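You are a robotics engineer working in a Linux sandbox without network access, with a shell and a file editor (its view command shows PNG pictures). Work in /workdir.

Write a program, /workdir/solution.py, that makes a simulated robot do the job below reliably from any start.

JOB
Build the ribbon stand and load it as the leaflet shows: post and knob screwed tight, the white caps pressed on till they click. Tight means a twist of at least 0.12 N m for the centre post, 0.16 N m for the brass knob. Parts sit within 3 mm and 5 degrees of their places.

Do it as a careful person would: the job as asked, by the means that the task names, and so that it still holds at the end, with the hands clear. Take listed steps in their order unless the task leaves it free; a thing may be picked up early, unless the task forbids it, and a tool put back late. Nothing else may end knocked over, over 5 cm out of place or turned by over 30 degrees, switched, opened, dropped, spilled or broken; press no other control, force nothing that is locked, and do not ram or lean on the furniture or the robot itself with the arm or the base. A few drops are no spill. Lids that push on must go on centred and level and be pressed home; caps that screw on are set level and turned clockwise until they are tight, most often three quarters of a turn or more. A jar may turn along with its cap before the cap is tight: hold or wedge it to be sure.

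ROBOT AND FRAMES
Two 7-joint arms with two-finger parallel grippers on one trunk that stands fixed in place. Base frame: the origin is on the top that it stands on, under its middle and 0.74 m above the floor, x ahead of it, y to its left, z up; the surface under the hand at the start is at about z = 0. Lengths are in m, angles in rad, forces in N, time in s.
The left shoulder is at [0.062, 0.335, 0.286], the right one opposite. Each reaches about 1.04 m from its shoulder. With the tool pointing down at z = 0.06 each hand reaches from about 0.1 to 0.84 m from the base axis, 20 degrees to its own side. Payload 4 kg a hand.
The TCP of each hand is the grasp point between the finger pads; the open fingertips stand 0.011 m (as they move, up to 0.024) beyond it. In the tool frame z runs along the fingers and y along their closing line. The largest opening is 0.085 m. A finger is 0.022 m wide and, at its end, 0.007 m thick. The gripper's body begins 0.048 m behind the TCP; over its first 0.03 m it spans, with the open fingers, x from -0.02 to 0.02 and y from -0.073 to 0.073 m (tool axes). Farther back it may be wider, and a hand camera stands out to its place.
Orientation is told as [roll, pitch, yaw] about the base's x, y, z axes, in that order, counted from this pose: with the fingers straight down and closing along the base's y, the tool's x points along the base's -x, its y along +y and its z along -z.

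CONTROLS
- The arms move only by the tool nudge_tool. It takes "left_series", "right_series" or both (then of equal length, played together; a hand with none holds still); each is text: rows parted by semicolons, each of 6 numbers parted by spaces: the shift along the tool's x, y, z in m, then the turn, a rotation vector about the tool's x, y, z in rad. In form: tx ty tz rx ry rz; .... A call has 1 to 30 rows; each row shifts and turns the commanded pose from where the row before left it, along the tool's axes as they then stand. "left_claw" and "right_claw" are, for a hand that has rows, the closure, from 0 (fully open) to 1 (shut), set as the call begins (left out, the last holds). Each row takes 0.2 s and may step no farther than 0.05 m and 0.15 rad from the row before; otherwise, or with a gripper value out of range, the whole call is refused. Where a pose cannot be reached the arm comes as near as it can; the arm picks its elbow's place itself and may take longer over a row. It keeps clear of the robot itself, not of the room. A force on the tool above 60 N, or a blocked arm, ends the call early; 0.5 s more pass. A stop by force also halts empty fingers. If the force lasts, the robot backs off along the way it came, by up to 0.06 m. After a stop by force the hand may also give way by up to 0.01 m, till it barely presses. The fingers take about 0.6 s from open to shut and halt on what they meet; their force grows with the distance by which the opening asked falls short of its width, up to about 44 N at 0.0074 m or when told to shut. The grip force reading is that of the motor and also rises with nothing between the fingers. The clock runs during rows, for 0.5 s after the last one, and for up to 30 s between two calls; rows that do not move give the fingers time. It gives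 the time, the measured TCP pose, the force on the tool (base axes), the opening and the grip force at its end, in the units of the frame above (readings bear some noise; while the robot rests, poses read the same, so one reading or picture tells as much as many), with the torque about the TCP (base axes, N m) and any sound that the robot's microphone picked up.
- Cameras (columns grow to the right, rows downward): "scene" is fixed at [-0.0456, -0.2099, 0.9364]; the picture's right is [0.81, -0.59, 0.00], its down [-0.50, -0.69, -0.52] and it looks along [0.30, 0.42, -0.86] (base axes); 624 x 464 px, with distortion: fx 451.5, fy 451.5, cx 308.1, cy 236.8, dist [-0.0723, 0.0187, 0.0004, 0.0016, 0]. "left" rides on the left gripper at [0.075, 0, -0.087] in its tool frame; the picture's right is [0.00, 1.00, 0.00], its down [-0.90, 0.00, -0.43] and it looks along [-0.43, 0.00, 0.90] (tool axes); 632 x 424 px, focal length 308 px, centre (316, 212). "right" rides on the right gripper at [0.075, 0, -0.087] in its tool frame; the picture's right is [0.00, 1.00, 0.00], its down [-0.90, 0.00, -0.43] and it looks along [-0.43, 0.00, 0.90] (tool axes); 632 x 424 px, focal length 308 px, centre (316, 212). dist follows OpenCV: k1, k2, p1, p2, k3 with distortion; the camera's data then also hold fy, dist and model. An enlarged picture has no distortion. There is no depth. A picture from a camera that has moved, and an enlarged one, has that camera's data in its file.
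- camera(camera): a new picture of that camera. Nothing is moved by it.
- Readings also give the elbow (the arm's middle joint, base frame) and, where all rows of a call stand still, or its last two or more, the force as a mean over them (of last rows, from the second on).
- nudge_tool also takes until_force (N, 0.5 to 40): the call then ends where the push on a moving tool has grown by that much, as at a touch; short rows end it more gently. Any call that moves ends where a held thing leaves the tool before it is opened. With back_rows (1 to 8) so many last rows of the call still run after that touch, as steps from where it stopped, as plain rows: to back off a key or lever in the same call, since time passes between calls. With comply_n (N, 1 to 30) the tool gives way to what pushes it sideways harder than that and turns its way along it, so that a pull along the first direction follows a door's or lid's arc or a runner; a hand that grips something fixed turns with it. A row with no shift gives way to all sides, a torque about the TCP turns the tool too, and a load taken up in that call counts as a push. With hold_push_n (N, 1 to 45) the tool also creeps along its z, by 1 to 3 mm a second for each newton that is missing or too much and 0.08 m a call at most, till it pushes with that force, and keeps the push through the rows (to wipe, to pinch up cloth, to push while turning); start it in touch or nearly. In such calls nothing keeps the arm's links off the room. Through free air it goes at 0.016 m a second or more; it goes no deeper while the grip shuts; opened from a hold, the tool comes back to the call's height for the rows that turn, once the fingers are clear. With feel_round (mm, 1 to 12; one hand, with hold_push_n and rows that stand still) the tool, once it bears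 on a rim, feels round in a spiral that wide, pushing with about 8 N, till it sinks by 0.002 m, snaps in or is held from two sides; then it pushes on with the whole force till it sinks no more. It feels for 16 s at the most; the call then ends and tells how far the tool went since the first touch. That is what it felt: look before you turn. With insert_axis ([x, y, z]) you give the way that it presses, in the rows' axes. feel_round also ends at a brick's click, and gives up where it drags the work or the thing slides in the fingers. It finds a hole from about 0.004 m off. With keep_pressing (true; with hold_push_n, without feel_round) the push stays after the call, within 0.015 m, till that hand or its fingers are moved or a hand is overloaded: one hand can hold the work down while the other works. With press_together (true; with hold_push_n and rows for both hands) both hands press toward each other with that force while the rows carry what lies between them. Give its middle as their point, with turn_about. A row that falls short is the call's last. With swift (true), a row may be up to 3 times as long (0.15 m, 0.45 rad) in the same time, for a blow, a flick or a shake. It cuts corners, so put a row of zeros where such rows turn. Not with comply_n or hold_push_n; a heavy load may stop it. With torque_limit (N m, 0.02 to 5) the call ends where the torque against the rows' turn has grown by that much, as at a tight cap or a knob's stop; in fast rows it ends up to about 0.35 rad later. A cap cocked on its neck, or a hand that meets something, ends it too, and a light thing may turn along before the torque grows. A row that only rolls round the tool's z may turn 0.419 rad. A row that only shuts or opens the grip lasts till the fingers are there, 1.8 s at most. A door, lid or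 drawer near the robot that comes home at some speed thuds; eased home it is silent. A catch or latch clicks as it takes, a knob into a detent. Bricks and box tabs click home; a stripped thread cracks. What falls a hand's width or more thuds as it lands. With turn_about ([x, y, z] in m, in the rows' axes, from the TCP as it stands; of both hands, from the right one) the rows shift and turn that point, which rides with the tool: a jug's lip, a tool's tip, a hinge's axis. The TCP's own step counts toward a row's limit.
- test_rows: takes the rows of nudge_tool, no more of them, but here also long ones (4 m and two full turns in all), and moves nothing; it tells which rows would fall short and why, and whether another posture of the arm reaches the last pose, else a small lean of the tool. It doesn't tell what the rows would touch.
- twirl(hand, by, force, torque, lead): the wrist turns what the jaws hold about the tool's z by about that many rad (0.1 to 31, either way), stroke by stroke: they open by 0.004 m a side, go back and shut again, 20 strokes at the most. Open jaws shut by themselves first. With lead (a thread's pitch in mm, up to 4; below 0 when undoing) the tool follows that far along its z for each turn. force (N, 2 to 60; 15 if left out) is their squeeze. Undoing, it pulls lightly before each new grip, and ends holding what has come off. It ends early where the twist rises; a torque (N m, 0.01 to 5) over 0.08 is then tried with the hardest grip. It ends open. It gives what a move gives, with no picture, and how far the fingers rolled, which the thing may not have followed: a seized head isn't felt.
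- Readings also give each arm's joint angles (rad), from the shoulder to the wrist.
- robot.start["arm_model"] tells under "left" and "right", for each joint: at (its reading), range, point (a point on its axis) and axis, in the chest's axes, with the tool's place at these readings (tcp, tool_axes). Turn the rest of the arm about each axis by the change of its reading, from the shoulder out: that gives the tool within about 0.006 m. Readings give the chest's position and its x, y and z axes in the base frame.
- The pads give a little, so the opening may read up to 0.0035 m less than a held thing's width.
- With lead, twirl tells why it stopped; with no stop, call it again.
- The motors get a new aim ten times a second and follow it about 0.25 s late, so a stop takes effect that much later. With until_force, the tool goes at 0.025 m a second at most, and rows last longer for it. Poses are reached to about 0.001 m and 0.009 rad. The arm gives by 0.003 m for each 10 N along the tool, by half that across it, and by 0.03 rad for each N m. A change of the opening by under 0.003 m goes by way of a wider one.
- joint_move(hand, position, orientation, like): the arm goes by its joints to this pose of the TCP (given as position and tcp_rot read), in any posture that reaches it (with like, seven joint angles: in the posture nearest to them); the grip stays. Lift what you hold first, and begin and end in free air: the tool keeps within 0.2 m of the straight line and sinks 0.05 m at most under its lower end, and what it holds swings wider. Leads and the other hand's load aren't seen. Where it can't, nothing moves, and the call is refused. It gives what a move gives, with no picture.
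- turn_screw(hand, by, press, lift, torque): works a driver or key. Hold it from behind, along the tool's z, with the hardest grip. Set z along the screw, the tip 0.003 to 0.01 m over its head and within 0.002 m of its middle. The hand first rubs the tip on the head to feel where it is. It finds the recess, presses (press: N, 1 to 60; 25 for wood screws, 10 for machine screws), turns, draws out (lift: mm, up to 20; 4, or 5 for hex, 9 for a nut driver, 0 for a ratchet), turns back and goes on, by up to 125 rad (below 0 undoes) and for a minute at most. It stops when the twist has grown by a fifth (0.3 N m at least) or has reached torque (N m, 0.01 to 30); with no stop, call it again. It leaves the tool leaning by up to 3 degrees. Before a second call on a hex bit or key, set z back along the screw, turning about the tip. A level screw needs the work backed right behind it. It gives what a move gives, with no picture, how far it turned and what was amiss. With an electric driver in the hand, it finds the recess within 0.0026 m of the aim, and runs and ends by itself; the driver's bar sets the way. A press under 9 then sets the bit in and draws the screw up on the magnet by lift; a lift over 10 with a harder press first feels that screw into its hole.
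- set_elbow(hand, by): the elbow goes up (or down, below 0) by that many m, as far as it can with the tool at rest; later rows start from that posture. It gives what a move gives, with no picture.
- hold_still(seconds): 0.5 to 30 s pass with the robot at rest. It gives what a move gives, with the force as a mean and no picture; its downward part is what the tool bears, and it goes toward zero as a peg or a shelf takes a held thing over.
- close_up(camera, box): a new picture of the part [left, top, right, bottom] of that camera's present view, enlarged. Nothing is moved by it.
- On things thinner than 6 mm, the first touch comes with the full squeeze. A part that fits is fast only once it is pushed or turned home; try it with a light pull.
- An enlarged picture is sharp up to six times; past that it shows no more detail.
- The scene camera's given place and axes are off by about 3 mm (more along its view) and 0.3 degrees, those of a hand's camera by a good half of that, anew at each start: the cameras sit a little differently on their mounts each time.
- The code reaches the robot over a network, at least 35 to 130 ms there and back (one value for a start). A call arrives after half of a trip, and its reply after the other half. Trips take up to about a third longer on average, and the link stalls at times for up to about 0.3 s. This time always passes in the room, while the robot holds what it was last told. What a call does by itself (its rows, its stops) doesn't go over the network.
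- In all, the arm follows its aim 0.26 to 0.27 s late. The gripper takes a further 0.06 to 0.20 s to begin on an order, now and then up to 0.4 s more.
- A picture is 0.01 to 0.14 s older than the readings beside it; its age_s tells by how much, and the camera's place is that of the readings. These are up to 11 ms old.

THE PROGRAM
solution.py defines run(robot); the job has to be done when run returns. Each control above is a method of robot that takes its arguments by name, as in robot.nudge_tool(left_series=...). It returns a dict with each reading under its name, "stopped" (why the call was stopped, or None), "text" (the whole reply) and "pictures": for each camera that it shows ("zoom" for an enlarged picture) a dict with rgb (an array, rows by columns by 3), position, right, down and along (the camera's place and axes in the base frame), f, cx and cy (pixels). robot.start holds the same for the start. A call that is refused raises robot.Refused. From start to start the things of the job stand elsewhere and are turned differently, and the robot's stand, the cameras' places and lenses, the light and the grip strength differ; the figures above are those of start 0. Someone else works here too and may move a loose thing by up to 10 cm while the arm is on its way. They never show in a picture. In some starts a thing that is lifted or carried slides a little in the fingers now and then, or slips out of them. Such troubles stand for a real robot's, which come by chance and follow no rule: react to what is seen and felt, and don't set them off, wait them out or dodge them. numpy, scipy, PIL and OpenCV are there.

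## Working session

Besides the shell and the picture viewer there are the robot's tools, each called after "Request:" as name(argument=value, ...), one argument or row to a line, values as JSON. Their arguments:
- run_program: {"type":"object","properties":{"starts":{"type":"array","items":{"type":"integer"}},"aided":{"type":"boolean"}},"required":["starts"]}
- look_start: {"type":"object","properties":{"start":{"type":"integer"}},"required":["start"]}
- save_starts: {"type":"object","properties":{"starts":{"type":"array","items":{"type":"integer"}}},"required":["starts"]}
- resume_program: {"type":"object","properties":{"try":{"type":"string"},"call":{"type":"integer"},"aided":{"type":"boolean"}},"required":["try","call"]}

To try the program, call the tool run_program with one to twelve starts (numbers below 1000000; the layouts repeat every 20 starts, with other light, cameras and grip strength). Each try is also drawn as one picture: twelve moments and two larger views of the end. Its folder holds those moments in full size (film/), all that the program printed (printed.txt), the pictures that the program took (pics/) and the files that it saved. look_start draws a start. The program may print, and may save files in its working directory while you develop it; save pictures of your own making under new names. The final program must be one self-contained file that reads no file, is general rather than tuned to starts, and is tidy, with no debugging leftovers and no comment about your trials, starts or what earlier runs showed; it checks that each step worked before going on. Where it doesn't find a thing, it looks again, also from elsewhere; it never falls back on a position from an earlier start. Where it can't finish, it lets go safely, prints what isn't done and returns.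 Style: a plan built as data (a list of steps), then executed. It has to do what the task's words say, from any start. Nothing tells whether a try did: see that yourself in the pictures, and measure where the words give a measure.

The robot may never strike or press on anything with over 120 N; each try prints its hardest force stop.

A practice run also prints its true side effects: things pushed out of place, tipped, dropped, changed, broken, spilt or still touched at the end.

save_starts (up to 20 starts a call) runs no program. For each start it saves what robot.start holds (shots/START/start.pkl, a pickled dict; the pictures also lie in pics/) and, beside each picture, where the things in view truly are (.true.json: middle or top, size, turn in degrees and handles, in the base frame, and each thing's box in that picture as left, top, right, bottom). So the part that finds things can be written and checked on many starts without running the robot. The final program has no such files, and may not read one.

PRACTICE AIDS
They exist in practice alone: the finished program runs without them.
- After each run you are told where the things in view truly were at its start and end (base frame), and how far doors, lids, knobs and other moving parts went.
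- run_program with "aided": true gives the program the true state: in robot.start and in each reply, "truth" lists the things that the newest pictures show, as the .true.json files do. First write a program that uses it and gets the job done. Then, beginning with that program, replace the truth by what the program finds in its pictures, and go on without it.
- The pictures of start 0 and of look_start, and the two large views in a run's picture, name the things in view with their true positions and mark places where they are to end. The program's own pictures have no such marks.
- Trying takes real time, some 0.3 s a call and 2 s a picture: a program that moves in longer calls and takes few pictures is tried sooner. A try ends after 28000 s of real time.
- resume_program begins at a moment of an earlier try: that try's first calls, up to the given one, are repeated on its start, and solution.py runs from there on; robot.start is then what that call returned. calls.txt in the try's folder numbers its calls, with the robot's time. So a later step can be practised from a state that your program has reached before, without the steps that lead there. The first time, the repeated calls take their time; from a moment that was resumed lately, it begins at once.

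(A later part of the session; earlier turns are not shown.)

View /workdir/tmp/m.png

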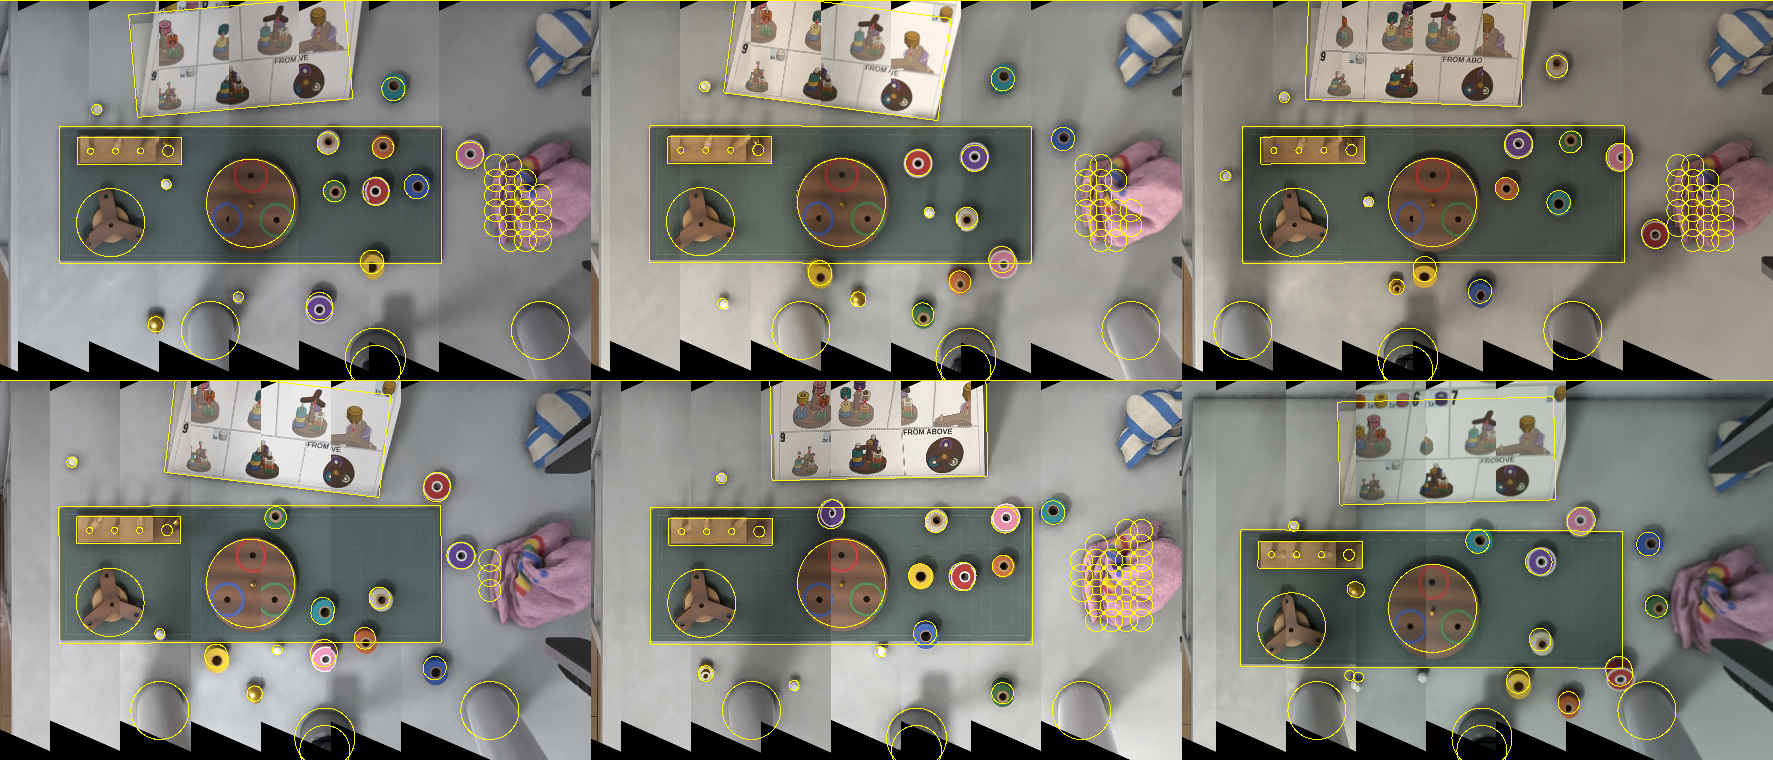

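```bash
cd /workdir && ls -la . src dev && wc -l src/*
```

```text
.:
total 48
drwxr-xr-x  9 agent agent 4096 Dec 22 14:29 .
drwxr-xr-x 22 root  root  4096 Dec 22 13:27 ..
drwxr-xr-x  2 agent agent 4096 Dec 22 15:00 dev
drwxr-xr-x  2 agent agent 4096 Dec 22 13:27 pics
drwxr-xr-x 26 agent agent 4096 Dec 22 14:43 runs
drwxr-xr-x 26 agent agent 4096 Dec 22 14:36 shots
-rw-r--r--  1 agent agent 4104 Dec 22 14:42 solution.py
drwxr-xr-x  2 agent agent 4096 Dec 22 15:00 src
drwxr-xr-x  3 agent agent 4096 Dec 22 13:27 start0
drwxr-xr-x  2 agent agent 4096 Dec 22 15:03 tmp

dev:
total 48
drwxr-xr-x 2 agent agent 4096 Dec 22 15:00 .
drwxr-xr-x 9 agent agent 4096 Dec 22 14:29 ..
-rwxr-xr-x 1 agent agent  295 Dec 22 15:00 build.sh
-rw-r--r-- 1 agent agent 5129 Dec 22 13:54 lib0.py
-rw-r--r-- 1 agent agent 1073 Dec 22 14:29 t1.py
-rw-r--r-- 1 agent agent 4104 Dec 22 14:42 t2.py
-rw-r--r-- 1 agent agent 1672 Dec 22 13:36 util.py
-rw-r--r-- 1 agent agent 1103 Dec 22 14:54 vis.py
-rw-r--r-- 1 agent agent 5648 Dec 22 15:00 wrap.py

src:
total 96
drwxr-xr-x 2 agent agent  4096 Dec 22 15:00 .
drwxr-xr-x 9 agent agent  4096 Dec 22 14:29 ..
-rw-r--r-- 1 agent agent   580 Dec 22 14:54 00_head.py
-rw-r--r-- 1 agent agent  1851 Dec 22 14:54 10_geometry.py
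-rw-r--r-- 1 agent agent  5431 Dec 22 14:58 20_shapes.py
-rw-r--r-- 1 agent agent  2105 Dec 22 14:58 25_hand.py
-rw-r--r-- 1 agent agent  2471 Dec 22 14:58 27_plan.py
-rw-r--r-- 1 agent agent 10131 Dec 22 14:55 30_vision.py
-rw-r--r-- 1 agent agent  2947 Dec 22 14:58 40_room.py
-rw-r--r-- 1 agent agent  7260 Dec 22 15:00 45_scene.py
-rw-r--r-- 1 agent agent  9023 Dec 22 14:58 50_arm.py
-rw-r--r-- 1 agent agent  4236 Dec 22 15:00 55_grasp.py
-rw-r--r-- 1 agent agent 19756 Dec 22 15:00 60_job.py
   17 src/00_head.py
   74 src/10_geometry.py
  113 src/20_shapes.py
   42 src/25_hand.py
   57 src/27_plan.py
  207 src/30_vision.py
   81 src/40_room.py
  121 src/45_scene.py
  174 src/50_arm.py
   87 src/55_grasp.py
  388 src/60_job.py
 1361 total
```

```bash
cd /workdir && cat src/00* src/10* src/20* src/25* src/27*
```

```text
"""Builds the ribbon stand and loads it as its leaflet shows.

PLAN lists the steps. For each, the hand cameras find the part, a hand fetches it (standing it
upright first if need be) and mounts it by touch, and a last look confirms that it sits right.
Lengths are in metres, angles in radians, forces in newtons.
"""
from dataclasses import dataclass
from functools import cached_property, lru_cache
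from itertools import product
from typing import NamedTuple

import cv2
import numpy as np
from scipy.optimize import least_squares
from scipy.spatial.transform import Rotation


# ---------------------------------------------------------------- geometry

UP = np.array([0., 0., 1.])
DOWN = np.diag([-1., 1., -1.])      # the tool's axes at orientation [0, 0, 0]


def unit(v):
    return v / (np.linalg.norm(v, axis=-1, keepdims=True) + 1e-12)


def wrapped(angle):
    return (angle + np.pi) % (2 * np.pi) - np.pi


def toward(heading):
    """Level unit vectors for headings counted from the base's x axis."""
    return np.stack([np.cos(heading), np.sin(heading), np.zeros_like(heading)], -1)


def heading_of(v):
    return np.arctan2(v[1], v[0])


def turn(rotvec):
    return Rotation.from_rotvec(rotvec).as_matrix()


def rotvec_of(matrix):
    return Rotation.from_matrix(matrix).as_rotvec()


def attitude(heading, lean=0.):
    """Tool axes with the camera's side toward heading; a lean above 0 swings the fingers that way."""
    return turn(UP * (heading + np.pi)) @ DOWN @ turn([0, lean, 0])


def at_height(point, z):
    return np.array([point[0], point[1], z])


def apart(a, b):
    """Distance as seen from above."""
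    return np.linalg.norm(np.asarray(a)[..., :2] - np.asarray(b)[..., :2], axis=-1)


class Pose(NamedTuple):
    p: np.ndarray
    R: np.ndarray

    def world(self, points):
        return self.p + np.asarray(points) @ self.R.T

    def local(self, points):
        return (np.asarray(points) - self.p) @ self.R

    def shifted(self, by):
        return Pose(self.p + by, self.R)

    def carrying(self, other):
        """Where a thing is whose pose in this frame is other."""
        return Pose(self.world(other.p), self.R @ other.R)

    def inverse(self):
        return Pose(-self.p @ self.R, self.R.T)

    @property
    def heading(self):
        return heading_of(self.R[:, 1]) + np.pi / 2

    @property
    def lean(self):
        return np.arctan2(self.R[2, 0], -self.R[2, 2])


# ---------------------------------------------------------------- what the things look like

def circle(radius, centre, start=0., end=2 * np.pi):
    count = int(np.clip((end - start) * radius / 0.0025, 20, 48))
    return np.asarray(centre) + radius * toward(np.linspace(start, end, count + 1))


def rectangle(half_x, half_y):
    return np.array([(half_x * x, half_y * y, 0) for x, y in ((1, 1), (-1, 1), (-1, -1), (1, -1), (1, 1))])


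def pieces(lines, longest):
    """Cuts polylines into short pieces; returns their middles and their spans."""
    middles, spans = [], []
    for line in map(np.asarray, lines):
        for a, b in zip(line, line[1:]):
            count = int(np.linalg.norm(b - a) / longest) + 1
            middles += [a + (b - a) * (i + 0.5) / count for i in range(count)]
            spans += [(b - a) / count] * count
    return np.array(middles), np.array(spans)


class Drawing:
    """A thing known by edges that are always in view."""

    def __init__(self, lines, longest=0.01):
        self.points, self.spans = pieces(lines, longest)

    def edges(self, eye):
        return self.points, self.spans


class Slab:
    """A flat part; its outline runs anticlockwise and its holes run clockwise."""

    def __init__(self, loops, height):
        self.height = height
        self.points, self.spans = pieces(loops, 0.004)
        self.radius = apart(self.points, UP).max()
        self.radii, self.levels = np.full(2, self.radius), np.array([-height, height]) / 2

    def edges(self, eye):
        near = UP * np.copysign(self.height / 2, eye[2])
        wall = (np.cross(self.spans, UP) * (eye - self.points)).sum(1) > 0
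        return np.r_[self.points + near, self.points[wall] - near], np.r_[self.spans, self.spans[wall]]


class Lathed:
    """A round part, given in mm by (diameter, height) corners from foot to top and by further circles."""

    def __init__(self, corners, circles=()):
        self.height = corners[-1][1] / 1000
        rims = np.array([*corners, *circles]) / [2000, 1000] - [0, self.height / 2]
        self.radii, self.levels = rims[:len(corners)].T
        self.radius = self.radii.max()
        self.points, self.spans = pieces([circle(r, UP * z) for r, z in rims], 1.)
        self.flank = pieces([np.c_[self.radii, 0 * self.radii, self.levels]], 0.003)

    def edges(self, eye):
        """The circles and contour lines that are seen from eye, given in the part's own frame."""
        (r, _, z), (dr, _, dz) = self.flank[0].T, self.flank[1].T
        grazing = (r * dz + dr * (eye[2] - z)) / (dz * np.hypot(*eye[:2]) + 1e-12)
        r, z, dr, dz, grazing = (v[np.abs(grazing) < 1, None] for v in (r, z, dr, dz, grazing))
        points, spans = self.points, self.spans
        for side in (1, -1):
            out = toward(heading_of(eye) + side * np.arccos(grazing[:, 0]))
            points, spans = np.r_[points, out * r + UP * z], np.r_[spans, out * dr + UP * dz]
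        rays = points[:, None] + unit(eye - points)[:, None] * np.geomspace(0.0005, 0.04, 14)[:, None]
        body = np.interp(rays[..., 2], self.levels, self.radii, 0, 0)
        seen = (apart(rays, UP) > body - 0.0001).all(1)
        return points[seen], spans[seen]


RING_HEADINGS = {'red': 0., 'blue': 2 * np.pi / 3, 'green': 4 * np.pi / 3}
SEATS = {'middle': np.zeros(3), **{ring: 0.055 * toward(a) for ring, a in RING_HEADINGS.items()}}
MAT_TOP, BASE_TOP, RACK_TOP = 0.007, 0.033, 0.033
BASE_RADIUS, MAT_HALF = 0.088, (0.135, 0.38)
LEAFLET_HALF, LEAFLET_SLOPE = 0.21, np.array([0.5, 0., 0.866])


def plate_loops():
    arm = np.r_[[[0.0075, -0.013, 0]], circle(0.013, SEATS['red'], -np.pi / 2, np.pi / 2), [[0.0075, 0.013, 0]]]
    return ([arm @ turn(UP * a).T for a in RING_HEADINGS.values()]
            + [circle(0.0046, seat)[::-1] for seat in SEATS.values()])


def leaflet_lines():
    across = [[(-LEAFLET_HALF, up), (LEAFLET_HALF, up)] for up in (0.005, 0.1, 0.189)]
    upward = [[(side, 0.005), (side, 0.19)] for side in (-LEAFLET_HALF, 0.1, LEAFLET_HALF)]
    return [[LEAFLET_SLOPE * up + [0, side, 0] for side, up in line] for line in across + upward]


RINGS = Drawing([circle(r, SEATS[ring]) for ring in RING_HEADINGS for r in (0.0274, 0.032)])
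MAT = Drawing([rectangle(*MAT_HALF)], 0.02)
RACK = Drawing([rectangle(0.025, 0.075), rectangle(0.025, 0.0275)[1:] + [0, -0.1025, -0.02]])
LEAFLET = Drawing(leaflet_lines(), 0.015)
PLATE = Slab(plate_loops(), 0.008)
POST = Lathed([(22, 0), (22, 84), (8, 84), (8, 104), (6, 105)], [(22, 10)])
PEG = Lathed([(10, 0), (12, 1), (12, 104), (8, 104), (8, 120), (3, 126)])
SPOOL = Lathed([(52, 0), (52, 2), (47, 2), (47, 24), (52, 24), (52, 26)],
               [(d, z) for d in (14.5, 20.4, 47) for z in (0, 26)])
TAPE = Lathed([(46, 0), (46, 26)], [(d, z) for d in (18, 22) for z in (0, 26)])
BOBBIN = Lathed([(42, 0), (42, 26)], [(d, z) for d in (14.5, 23.5) for z in (0, 26)])
KNOB = Lathed([(18, 0), (18, 8), (30, 8), (30, 20), (22, 24)], [(9, 0)])
CAP = Lathed([(20, 0), (20, 15), (12, 19)], [(8.5, 0)])

# Hue in degrees and saturation, once the table's grey has been made neutral.
COLOURS = {'red': (1, 0.66), 'orange': (21, 0.72), 'brown': (22, 0.43), 'wood': (30, 0.48),
           'cream': (40, 0.16), 'brass': (42, 0.78), 'yellow': (46, 0.74), 'green': (125, 0.38),
           'mat': (162, 0.13), 'teal': (186, 0.63), 'blue': (223, 0.6), 'purple': (266, 0.51),
           'pink': (337, 0.39), 'white': (30, 0.02)}


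# ---------------------------------------------------------------- the hand's own shape

OPEN = 0.085
CAMERA = Pose(np.array([0.075, 0., -0.087]), np.array([[0, 1, 0], [-0.903, 0, -0.43], [-0.43, 0, 0.903]]).T)


def fingertip(width):
    """How far the fingers, which swing on an arc, reach beyond the TCP at this opening."""
    return np.sqrt(0.0572 ** 2 - (width / 2 - 0.0065) ** 2) - 0.0331


def lofted(sections):
    """Blocks of eight corners between cross-sections given as (z, x from, x to, y from, y to)."""
    rings = [[(x, y, z) for x in (x0, x1) for y in (y0, y1)] for z, x0, x1, y0, y1 in sections]
    return [np.array(a + b) for a, b in zip(rings, rings[1:])]


def finger_blocks(width):
    tip, pad = fingertip(width), width / 2
    finger = lofted([(tip, -0.011, 0.011, pad, pad + 0.008),
                     (tip - 0.006, -0.011, 0.011, pad, pad + 0.014),
                     (tip - 0.036, -0.012, 0.012, pad, pad + 0.018),
                     (tip - 0.048, -0.019, 0.019, pad + 0.002, pad + 0.031),
                     (-0.066, -0.02, 0.02, 0.008 + pad / 3, 0.064 + pad / 5),
                     (-0.093, -0.02, 0.02, 0.008, 0.07)])
    return finger + [block * [1, -1, 1] for block in finger]


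@lru_cache(64)
def hand_balls(width):
    """The hand as balls (x, y, z, radius) in the tool's frame."""
    blocks = (finger_blocks(width)
              + lofted([(-0.048, -0.02, 0.02, -0.03, 0.03), (-0.08, -0.022, 0.022, -0.035, 0.035)])
              + lofted([(-0.084, 0.075, 0.09, -0.015, 0.015), (-0.105, 0.05, 0.1, -0.015, 0.015)])
              + lofted([(-0.085, -0.054, -0.03, -0.018, 0.018), (-0.122, -0.054, -0.03, -0.018, 0.018)])
              + lofted([(-0.143, 0.03, 0.08, -0.047, 0.047), (-0.165, 0.03, 0.08, -0.047, 0.047)]))
    sides = [block[[i, i | bit]] for block in blocks for i in range(8) for bit in (1, 2, 4) if not i & bit]
    points = np.unique(np.concatenate([pieces(sides, 0.012)[0], *blocks]).round(4), axis=0)
    wrist = [(0, 0, z, 0.046) for z in np.arange(-0.125, -0.34, -0.025)]
    return np.r_[np.c_[points, np.zeros(len(points))], wrist]


# ---------------------------------------------------------------- the plan

class Kind(NamedTuple):
    shape: object
    width: float            # where it is gripped
    grip: float             # height of the grip above its foot
    slant: float            # how far off its axis the hand may hold it for mounting
    reversible: bool = False


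KINDS = {'post': Kind(POST, 0.022, 0.055, 0.06),
         'peg': Kind(PEG, 0.012, 0.080, 0.85),
         'spool': Kind(SPOOL, 0.052, 0.019, 0.7, True),
         'tape': Kind(TAPE, 0.046, 0.019, 0.7, True),
         'bobbin': Kind(BOBBIN, 0.042, 0.019, 0.7, True),
         'plate': Kind(PLATE, 0.026, 0.008, 0.1, True),
         'knob': Kind(KNOB, 0.030, 0.014, 0.06),
         'cap': Kind(CAP, 0.020, 0.010, 0.55)}


class Step(NamedTuple):
    how: str                # the method of Job that mounts the part
    colour: str
    kind: str
    seat: str               # the middle of the base, or one of its coloured rings
    entry: float            # height above the base at which the part's foot meets what it goes on or into
    foot: float             # height above the base at which its foot ends
    torque: float = 0.      # in N m


PLAN = [
    Step('screw_on', 'brown', 'post', 'middle', 0.012, 0.000, torque=0.18),
    Step('push_home', 'wood', 'peg', 'green', 0.000, -0.020),
    Step('push_home', 'wood', 'peg', 'blue', 0.000, -0.020),
    Step('push_home', 'wood', 'peg', 'red', 0.000, -0.020),
    Step('slide_on', 'green', 'bobbin', 'green', 0.106, 0.000),
    Step('slide_on', 'blue', 'tape', 'blue', 0.106, 0.000),
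    Step('slide_on', 'red', 'spool', 'red', 0.106, 0.000),
    Step('slide_on', 'orange', 'bobbin', 'green', 0.106, 0.026),
    Step('slide_on', 'yellow', 'tape', 'blue', 0.106, 0.026),
    Step('slide_on', 'pink', 'spool', 'red', 0.106, 0.026),
    Step('slide_on', 'cream', 'bobbin', 'green', 0.106, 0.052),
    Step('slide_on', 'teal', 'tape', 'blue', 0.106, 0.052),
    Step('slide_on', 'purple', 'spool', 'red', 0.106, 0.052),
    Step('push_home', 'brown', 'plate', 'middle', 0.106, 0.084),
    Step('screw_on', 'brass', 'knob', 'middle', 0.105, 0.092, torque=0.23),
    Step('click_on', 'white', 'cap', 'green', 0.106, 0.095),
    Step('click_on', 'white', 'cap', 'blue', 0.106, 0.095),
    Step('click_on', 'white', 'cap', 'red', 0.106, 0.095),
]
THREAD_PITCH = 1.25         # mm a turn


class Mishap(Exception):
    """A step did not go as meant; it can be tried again."""
```

```bash
cd /workdir && cat src/30* src/40* src/45*
```

```text
# ---------------------------------------------------------------- pictures

@dataclass
class Lens:
    """What has been learnt about one camera: its colour cast and how it sits on its mount."""
    grey: np.ndarray
    error: Pose = Pose(np.zeros(3), np.eye(3))

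    def balance(self, pictures):
        """Takes the table, the commonest light and pale thing in view, as neutral grey."""
        colours = np.concatenate([p.rgb[p.clear > 0][::17] for p in pictures]).astype(np.float32)
        for paleness in (0.75, 0.92):
            balanced = colours / self.grey
            pale = colours[balanced.min(1) > paleness * balanced.max(1)]
            self.grey = np.median(pale[pale.sum(1) > 0.8 * np.median(pale.sum(1))], axis=0)


def sample(image, pixels):
    """The image's values at a table of pixel positions; 0 outside it."""
    return cv2.remap(image, np.clip(pixels, -9, 9999).astype(np.float32), None, cv2.INTER_LINEAR)


def edge_field(balanced):
    """The edges of an image as vectors of doubled angle and of length up to 1."""
    smooth = cv2.GaussianBlur(np.log(balanced + 0.3, dtype=np.float32), (0, 0), 1.)
    gx, gy = (cv2.Sobel(smooth, -1, *order, scale=1 / 8) for order in ((1, 0), (0, 1)))
    field = np.dstack([(gx * gx - gy * gy).sum(2), (2 * gx * gy).sum(2)])
    return field / (cv2.dilate(np.linalg.norm(field, axis=2), np.ones((5, 5)))[..., None] + 0.012 ** 2)


def edge_across(field, nx, ny):
    """How clearly, up to 1, an edge runs across the direction (nx, ny)."""
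    return np.clip(field[..., 0] * (nx * nx - ny * ny) + field[..., 1] * 2 * nx * ny, -1, 1)


class Picture:
    def __init__(self, data, lens, fingers):
        self.rgb, self.lens, self.f = np.asarray(data['rgb'], np.uint8), lens, data['f']
        self.centre = np.array([data['cx'], data['cy']]) - 0.5
        axes = np.array([data['right'], data['down'], data['along']]).T
        self.given = Pose(np.array(data['position'], float), Rotation.from_matrix(axes).as_matrix())
        self.clear = np.ones(self.rgb.shape[:2], np.uint8)
        for corners in fingers:
            cv2.fillConvexPoly(self.clear, cv2.convexHull(self.pixels(corners).astype(np.int32)), 0)

    @property
    def camera(self):
        return self.given.carrying(self.lens.error)

    def pixels(self, points):
        seen = self.camera.local(points)
        return self.centre + self.f * seen[..., :2] / np.maximum(seen[..., 2:], 0.002)

    def scale(self, point):
        """Pixels per metre at that point."""
        return self.f / max(self.camera.local(point)[2], 0.02)

    def shows(self, point):
        return bool(sample(self.clear, self.pixels(point)[None, None]).item())

    @cached_property
    def edge_levels(self):
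        """The edge field, from fine to coarse."""
        levels = [edge_field(self.rgb / self.lens.grey) * self.clear[..., None]]
        while len(levels) < 6:
            levels.append(cv2.pyrDown(levels[-1]) * (1.4 if len(levels) == 1 else 1.8))
        return levels

    def edge_strength(self, pixels, normals, level=0):
        return edge_across(sample(self.edge_levels[level], pixels / 2 ** level), *normals.T)


class Outline:
    """The edges that a shape at some pose would leave in a picture."""

    def __init__(self, shape, pose, picture):
        points, spans = shape.edges(pose.local(picture.camera.p))
        pixels = picture.pixels(pose.world(points))
        along = picture.pixels(pose.world(points + spans / 2)) - pixels
        keep = sample(picture.clear, pixels[None])[0] > 0
        self.picture, self.pose, self.scale = picture, pose, picture.scale(pose.p)
        self.points, self.pixels = points, pixels
        self.normals = unit(along[:, ::-1] * [1, -1])
        self.lengths = keep * 2 * np.linalg.norm(along, axis=1) / self.scale

    def support(self, shifts, blur):
        """For each shift of the shape, by how many metres found edges outweigh missing ones."""
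        level = int(np.clip(np.round(np.log2(blur * self.scale * 1.5)), 0, 5))
        pixels = self.picture.pixels(self.pose.world(self.points) + shifts[:, None])
        return (self.picture.edge_strength(pixels, self.normals, level) - 0.25) @ self.lengths

    def nearest_edges(self, reach):
        """For each point, where along its normal the best edge within reach lies, and how clear it is."""
        reach = max(reach * self.scale, 2.)
        steps = np.arange(-np.ceil(reach) - 2, np.ceil(reach) + 2.1, 0.5)[:, None]
        strength = self.picture.edge_strength(self.pixels + steps[..., None] * self.normals, self.normals).clip(0)
        best = (strength * np.exp(-(steps / reach) ** 2)).argmax(0)
        offset = steps[best, 0]
        for _ in range(2):
            peak = strength * (np.abs(steps - offset) < 1.8) + 1e-9
            offset = (peak * steps).sum(0) / peak.sum(0)
        clearness = strength[best, np.arange(len(best))] * (self.lengths > 0)
        return (self.pixels * self.normals).sum(1) + offset, clearness

    def misfit(self, pose, found, clearness):
        """How far, in metres, the edges of the shape at this pose lie from those found."""
        across = (self.picture.pixels(pose.world(self.points)) * self.normals).sum(1)
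        return (across - found) * clearness / self.scale


class Fit(NamedTuple):
    pose: Pose
    support: float      # grows with the length of edge that was found
    share: float        # the share of the expected edges that was found


def judged(shape, pose, pictures):
    outlines = [Outline(shape, pose, picture) for picture in pictures]
    support = sum(outline.support(np.zeros((1, 3)), 0.0003)[0] for outline in outlines)
    return Fit(pose, support, 0.25 + support / (sum(outline.lengths.sum() for outline in outlines) + 0.005))


def refined(shape, start, pictures, slack, reach=0.002, axes=np.eye(3)):
    """Draws a shape onto the nearest edges; slack is the shift and turn it may need, along these axes."""
    def moved(x):
        return Pose(start.p + axes @ (x * slack)[:3], turn(axes @ (x * slack)[3:]) @ start.R)

    x = np.zeros(6)
    for reach in np.geomspace(reach, 0.0005, 6):
        outlines = [Outline(shape, moved(x), picture) for picture in pictures]
        edges = [outline.nearest_edges(reach) for outline in outlines]
        misfit, *probes = (np.concatenate([o.misfit(pose, *e) for o, e in zip(outlines, edges)])
                           for pose in map(moved, [x, *(x + 0.01 * np.eye(6))]))
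        slope, step = (np.array(probes) - misfit) / 0.01, np.zeros(6)
        for _ in range(4):
            weighted = slope / ((misfit + step @ slope) ** 2 + (reach / 2) ** 2)
            step = -np.linalg.solve(weighted @ slope.T + 4 * np.eye(6), weighted @ misfit + 4 * x)
        x = x + step
    return judged(shape, moved(x), pictures)


def grid(step, x=0., y=0., z=0.):
    """Shifts out to these distances along each axis."""
    return np.array(list(product(*(step * np.arange(-round(e / step), round(e / step) + 1) for e in (x, y, z)))))


def best_fit(shape, guesses, pictures, shifts, blur, slack, axes=np.eye(3), keep=4):
    """Tries every guessed pose at every shift and refines the most promising few."""
    rough = []
    for guess in guesses:
        support = sum(Outline(shape, guess, picture).support(shifts, blur) for picture in pictures)
        rough.append((support.max(), guess.shifted(shifts[support.argmax()])))
    rough.sort(key=lambda entry: -entry[0])
    fits = [refined(shape, pose, pictures, slack, 2 * blur, axes) for _, pose in rough[:keep]]
    return max(fits, key=lambda fit: fit.support)


def likeness(balanced, colour):
    """From 0 to 1, how well each pixel of a balanced image matches a named colour."""
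    hue, saturation = COLOURS[colour]
    h, s, v = cv2.split(cv2.cvtColor(balanced.astype(np.float32), cv2.COLOR_RGB2HSV))
    off = np.radians(h - hue)
    miss = (((s * np.cos(off) - saturation) / (0.05 + 0.22 * saturation)) ** 2
            + (s * np.sin(off) / (0.05 + 0.08 * saturation)) ** 2)
    return (v > 0.25) / (1 + miss ** 3)


class TopView:
    """A picture redrawn as a map of the level plane at some height."""
    STEP = 0.0015

    def __init__(self, picture, z=0.02):
        eye = picture.camera.p
        span = 1.1 * (eye[2] - z)
        steps = np.arange(-span, span, self.STEP)
        self.eye = eye
        self.places = np.dstack([*np.meshgrid(eye[0] + steps, eye[1] + steps), np.full((len(steps),) * 2, z)])
        pixels = picture.pixels(self.places)
        self.valid = (sample(picture.clear, pixels) > 0) & (apart(self.places, eye) < span)
        self.colours = (sample(picture.rgb, pixels) / picture.lens.grey).astype(np.float32)

    def mean(self, image, radius):
        return cv2.blur(image.astype(np.float32), (2 * round(radius / self.STEP) + 1,) * 2)

    def enclosed(self, radius):
        """From 0 to 1, how fully edges surround each place at about this distance."""
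        field = edge_field(self.colours) * (self.mean(self.valid, 0.005) > 0.99)[..., None]
        near, far = 0.8 * radius / self.STEP, round(1.45 * radius / self.STEP)
        total = 0
        for out in toward(np.arange(12) * np.pi / 6)[:, :2]:
            spoke = cv2.line(np.zeros((2 * far + 1,) * 2, np.uint8),
                             *(np.round(far + r * out).astype(int).tolist() for r in (near, far)), 1)
            total += np.log(cv2.dilate(edge_across(field, *out.tolist()), spoke).clip(0.1))
        return np.exp(total / 12)

    def blobs(self, colour, radius):
        """(strength, place) of the patches of this colour and about this size."""
        mask = likeness(self.colours, colour) * self.valid
        if colour == 'white':       # the table has the same colour, so only edges tell
            strength = 0.5 * self.mean(mask, 0.5 * radius) * self.enclosed(radius)
        else:
            strength = self.mean(mask, 0.8 * radius) - self.mean(mask, 2 * radius)
        strength = cv2.GaussianBlur(strength, (0, 0), 0.2 * radius / self.STEP)
        peaks = (strength > 0.12) & (strength == cv2.dilate(strength, np.ones((15, 15))))
        return list(zip(strength[peaks], self.places[peaks]))


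# ---------------------------------------------------------------- what is in the way

class Block(NamedTuple):
    """An obstacle: a rounded rectangle that rises from the table up to top, leaning back by slope."""
    x: float
    y: float
    top: float
    radius: float
    heading: float = 0.
    half_x: float = 0.
    half_y: float = 0.
    slope: float = 0.


def distances(points, blocks):
    """From each point (rows) to each block (columns); below 0 inside it."""
    x, y, top, radius, heading, half_x, half_y, slope = np.asarray(blocks, np.float32).T
    px, py, pz = np.atleast_2d(points).astype(np.float32).T[..., None]
    cos, sin = np.cos(heading), np.sin(heading)
    u = np.abs((px - x) * cos + (py - y) * sin - slope * pz) - half_x
    v = np.abs((py - y) * cos - (px - x) * sin) - half_y

    def outside(a, b):
        return np.sqrt(np.maximum(a, 0) ** 2 + np.maximum(b, 0) ** 2) + np.minimum(np.maximum(a, b), 0)

    return outside(outside(u, v) - radius, pz - top)


def gaps(pose, balls, blocks):
    """How far a hand at this pose stays from each block."""
    result = distances(pose.world([0, 0, -0.12]), blocks)[0] - 0.27
    near = result < 0.04
    result[near] = (distances(pose.world(balls[:, :3]), blocks[near]) - balls[:, 3:]).min(0)
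    return result


def crowding(pose, balls, blocks):
    """A cost for being near things; infinite where the hand would touch one."""
    gap = gaps(pose, balls, blocks)
    return np.inf if gap.min() < 0.001 else (np.clip(1 - gap / 0.02, 0, 1) ** 3).sum()


def in_sight(eye, point, blocks):
    return distances(point + np.linspace(0.04, 1, 40)[:, None] * (eye - point), blocks).min() > 0


def floor_under(point, blocks):
    """The height of the highest block that is below this point."""
    over = distances(at_height(point, -0.01), blocks)[0] < 0
    return blocks[over & (blocks[:, 2] < point[2]), 2].max(initial=0.)


def half_height(shape, axis):
    """How far a part with this axis reaches below its middle."""
    return (shape.radii * np.hypot(*axis[:2]) - shape.levels * axis[2]).max()


@dataclass(eq=False)
class Part:
    name: str
    kind: Kind
    colour: str
    pose: Pose = None       # of its middle, with z from foot to top; None while it is not found
    mounted: bool = False

    @property
    def shape(self):
        return self.kind.shape

    def block(self):
        axis = self.pose.R[:, 2]
        return Block(*self.pose.p[:2], self.pose.p[2] + half_height(self.shape, -axis), self.shape.radius,
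                     heading_of(axis), np.hypot(*axis[:2]) * self.shape.height / 2)

    def balls(self, held):
        """Its bulk, for keeping it clear of things while it is carried."""
        levels = np.linspace(-0.5, 0.5, 2 + int(self.shape.height / 0.03)) * self.shape.height
        points = held.world(np.concatenate([circle(self.shape.radius, UP * z)[::2] for z in levels]))
        return np.c_[points, np.zeros(len(points))]


# ---------------------------------------------------------------- finding things

FLAT_SLACK = np.array([0.004, 0.004, 0.002, 0., 0., 0.05])      # shift and turn that a fit may need
FREE_SLACK = np.array([0.003, 0.003, 0.003, 0.2, 0.2, 0.2])
SEEN = 0.3                  # a thing counts as seen from this share of its edges on


def nearest(pictures, point, count):
    return sorted((p for p in pictures if p.shows(point)), key=lambda p: apart(p.camera.p, point))[:count]


def turned(point, headings):
    return [Pose(point, turn(UP * heading)) for heading in headings]


class Scene:
    """What has been seen on the table so far."""

    def __init__(self, shoulders):
        self.parts = [Part(f'{step.colour} {step.kind}', KINDS[step.kind], step.colour) for step in PLAN]
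        self.base = self.mat = None
        self.fixed = [Block(0, 0, 0., 9.),                                  # the table
                      Block(0.82, 0, 2., 0., 0., 0.1, 2.),                  # the wall behind it
                      Block(0.005, 0, 0.11, 0.06), Block(-0.02, 0, 2., 0.05),       # the robot's mast
                      *(Block(x, y, top, radius) for x, y, _ in shoulders for top, radius in [(2., 0.058)])]

    def blocks(self, without=None):
        return np.array(self.fixed + [p.block() for p in self.parts if p.pose is not None and p is not without])

    def sightings(self, views, colour, radius):
        """Places of such patches that no known thing accounts for, the clearest first."""
        blobs = [(*blob, view.eye) for view in views for blob in view.blobs(colour, radius)]
        known = [part.block() for part in self.parts if part.pose is not None]
        places = []
        for _, place, eye in sorted(blobs, key=lambda blob: -blob[0]):
            if (all(apart(place, other) > 0.012 + radius for other in places)
                    and not (known and distances(at_height(place, 0), known).min() < 0.006)
                    and in_sight(eye, place + 0.04 * (eye - place), self.fixed)):
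                places.append(place)
        return places

    def fixture(self, name, fits):
        fit = max(fits, key=lambda f: f.support, default=None)
        if fit is None or fit.share < SEEN:
            raise Mishap(f'the {name} was not seen')
        return fit.pose, heading_of(fit.pose.R[:, 0])

    def find_fixtures(self, pictures, views):
        """The base, its mat, the leaflet, and the rack with the post and the pegs."""
        base, heading = self.fixture('base', [
            best_fit(RINGS, turned(at_height(place, BASE_TOP), np.arange(-1.1, 1.1, 0.1)),
                     nearest(pictures, place, 2), grid(0.003, 0.024, 0.024), 0.002, FLAT_SLACK)
            for place in self.sightings(views, 'brown', BASE_RADIUS)[:4]])
        base = max(turned(at_height(base.p, BASE_TOP), heading + np.array(list(RING_HEADINGS.values()))),
                   key=lambda pose: self.ring_match(pose, nearest(pictures, pose.p, 1)[0]))
        around = sorted(pictures, key=lambda p: apart(p.camera.p, base.p))
        mat, mat_heading = self.fixture('mat', [
            best_fit(MAT, turned(at_height(base.p, MAT_TOP), np.arange(-0.3, 0.31, 0.025)), around[:7],
                     grid(0.008, 0.05, 0.08), 0.004, FLAT_SLACK)])
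        leaflet, leaflet_heading = self.fixture('leaflet', [
            best_fit(LEAFLET, turned(at_height(base.p + [0.23, 0, 0], 0), np.arange(-0.42, 0.43, 0.035)), around[:4],
                     grid(0.008, 0.1, 0.18), 0.004, FLAT_SLACK, keep=6)])
        rack, rack_heading = self.fixture('rack', [
            best_fit(RACK, turned(at_height(place, RACK_TOP), np.arange(0, 6.28, 0.1)), nearest(pictures, place, 2),
                     grid(0.006, 0.07, 0.07), 0.003, FLAT_SLACK, keep=6)
            for place in self.sightings(views, 'wood', 0.03)[:4]])
        self.base, self.mat = base, mat
        self.fixed += [Block(*base.p[:2], BASE_TOP, BASE_RADIUS),
                       Block(*mat.p[:2], MAT_TOP, 0.002, mat_heading, *MAT_HALF),
                       Block(*leaflet.world([0.1, 0, 0])[:2], 0.275, 0.003, leaflet_heading, 0.1, LEAFLET_HALF + 0.003,
                             LEAFLET_SLOPE[0] / LEAFLET_SLOPE[2]),
                       Block(*rack.world([0, -0.0275, 0])[:2], RACK_TOP, 0.002, rack_heading, 0.025, 0.1025)]
        racked = [part for part in self.parts if part.shape in (POST, PEG)]
        for part, along in zip(racked, (-0.105, -0.05, 0., 0.05)):
            part.pose = Pose(at_height(rack.world([0, along, 0]), 0.013 + part.shape.height / 2), np.eye(3))

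    @staticmethod
    def ring_match(base, picture):
        total = 0
        for ring in RING_HEADINGS:
            pixels = picture.pixels(base.world(circle(0.03, SEATS[ring])))
            total += likeness(sample(picture.rgb, pixels[None]) / picture.lens.grey, ring).mean()
        return total

    def resting_poses(self, part, place):
        """The ways in which the part could lie at this place."""
        floor = floor_under(at_height(place, BASE_TOP + 0.001), np.array(self.fixed))
        if part.shape is PLATE:
            return [pose for z in {0.027, floor + 0.004} for pose in turned(at_height(place, z), np.arange(0, 2.1, 0.07))]
        tilts = [(0., 1), (0.25, 4), (np.pi / 2, 16 if part.shape.height < 0.05 else 90)]
        tilts += [] if part.kind.reversible else [(np.pi, 1), (np.pi - 0.3, 4), (0.5, 4)]
        tilts += [(0.95, 12)] if part.shape is KNOB else []
        turns = [turn(toward(heading) * tilt) for tilt, count in tilts for heading in np.arange(count) * 2 * np.pi / count]
        return [Pose(at_height(place, floor + half_height(part.shape, R[:, 2])), R) for R in turns]

    def find_parts(self, pictures, views):
        """Rough places for the parts that have none, the largest first."""
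        for part in sorted(self.parts, key=lambda p: -p.shape.radius):
            if part.pose is not None:
                continue
            places = self.sightings(views, part.colour, min(part.shape.radius, 0.03))
            if part.shape is CAP:
                part.pose = self.resting_poses(part, places[0])[0] if places else None
                continue
            fits = [best_fit(part.shape, [pose for pose in self.resting_poses(part, place) if abs(pose.R[2, 2]) > 0.9],
                             nearest(pictures, place, 2), grid(0.003, 0.015, 0.015, 0.003), 0.0015, FREE_SLACK, keep=2)
                    for place in places[:3]]
            fit = max(fits, key=lambda f: f.support, default=None)
            part.pose = fit.pose if fit and fit.share > 0.2 else None

    def find_clutter(self, views):
        """Large coloured patches that are no part of the job, such as cloths."""
        known, cells = self.blocks()[1:], set()
        for view in views:
            hue, saturation, _ = cv2.split(cv2.cvtColor(view.colours, cv2.COLOR_RGB2HSV))
            covered = view.mean(view.valid & (saturation > 0.2) & (hue > 190), 0.012) > 0.9
            places = view.places[covered & (np.abs(view.places[..., 1] - view.eye[1]) < 0.16)][::9]
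            cells |= {tuple(cell) for cell in (places[distances(places, known).min(1) > 0.02, :2] / 0.03).round()}
        self.fixed += [Block(0.03 * i, 0.03 * j, 0.05, 0.022) for i, j in cells]
```

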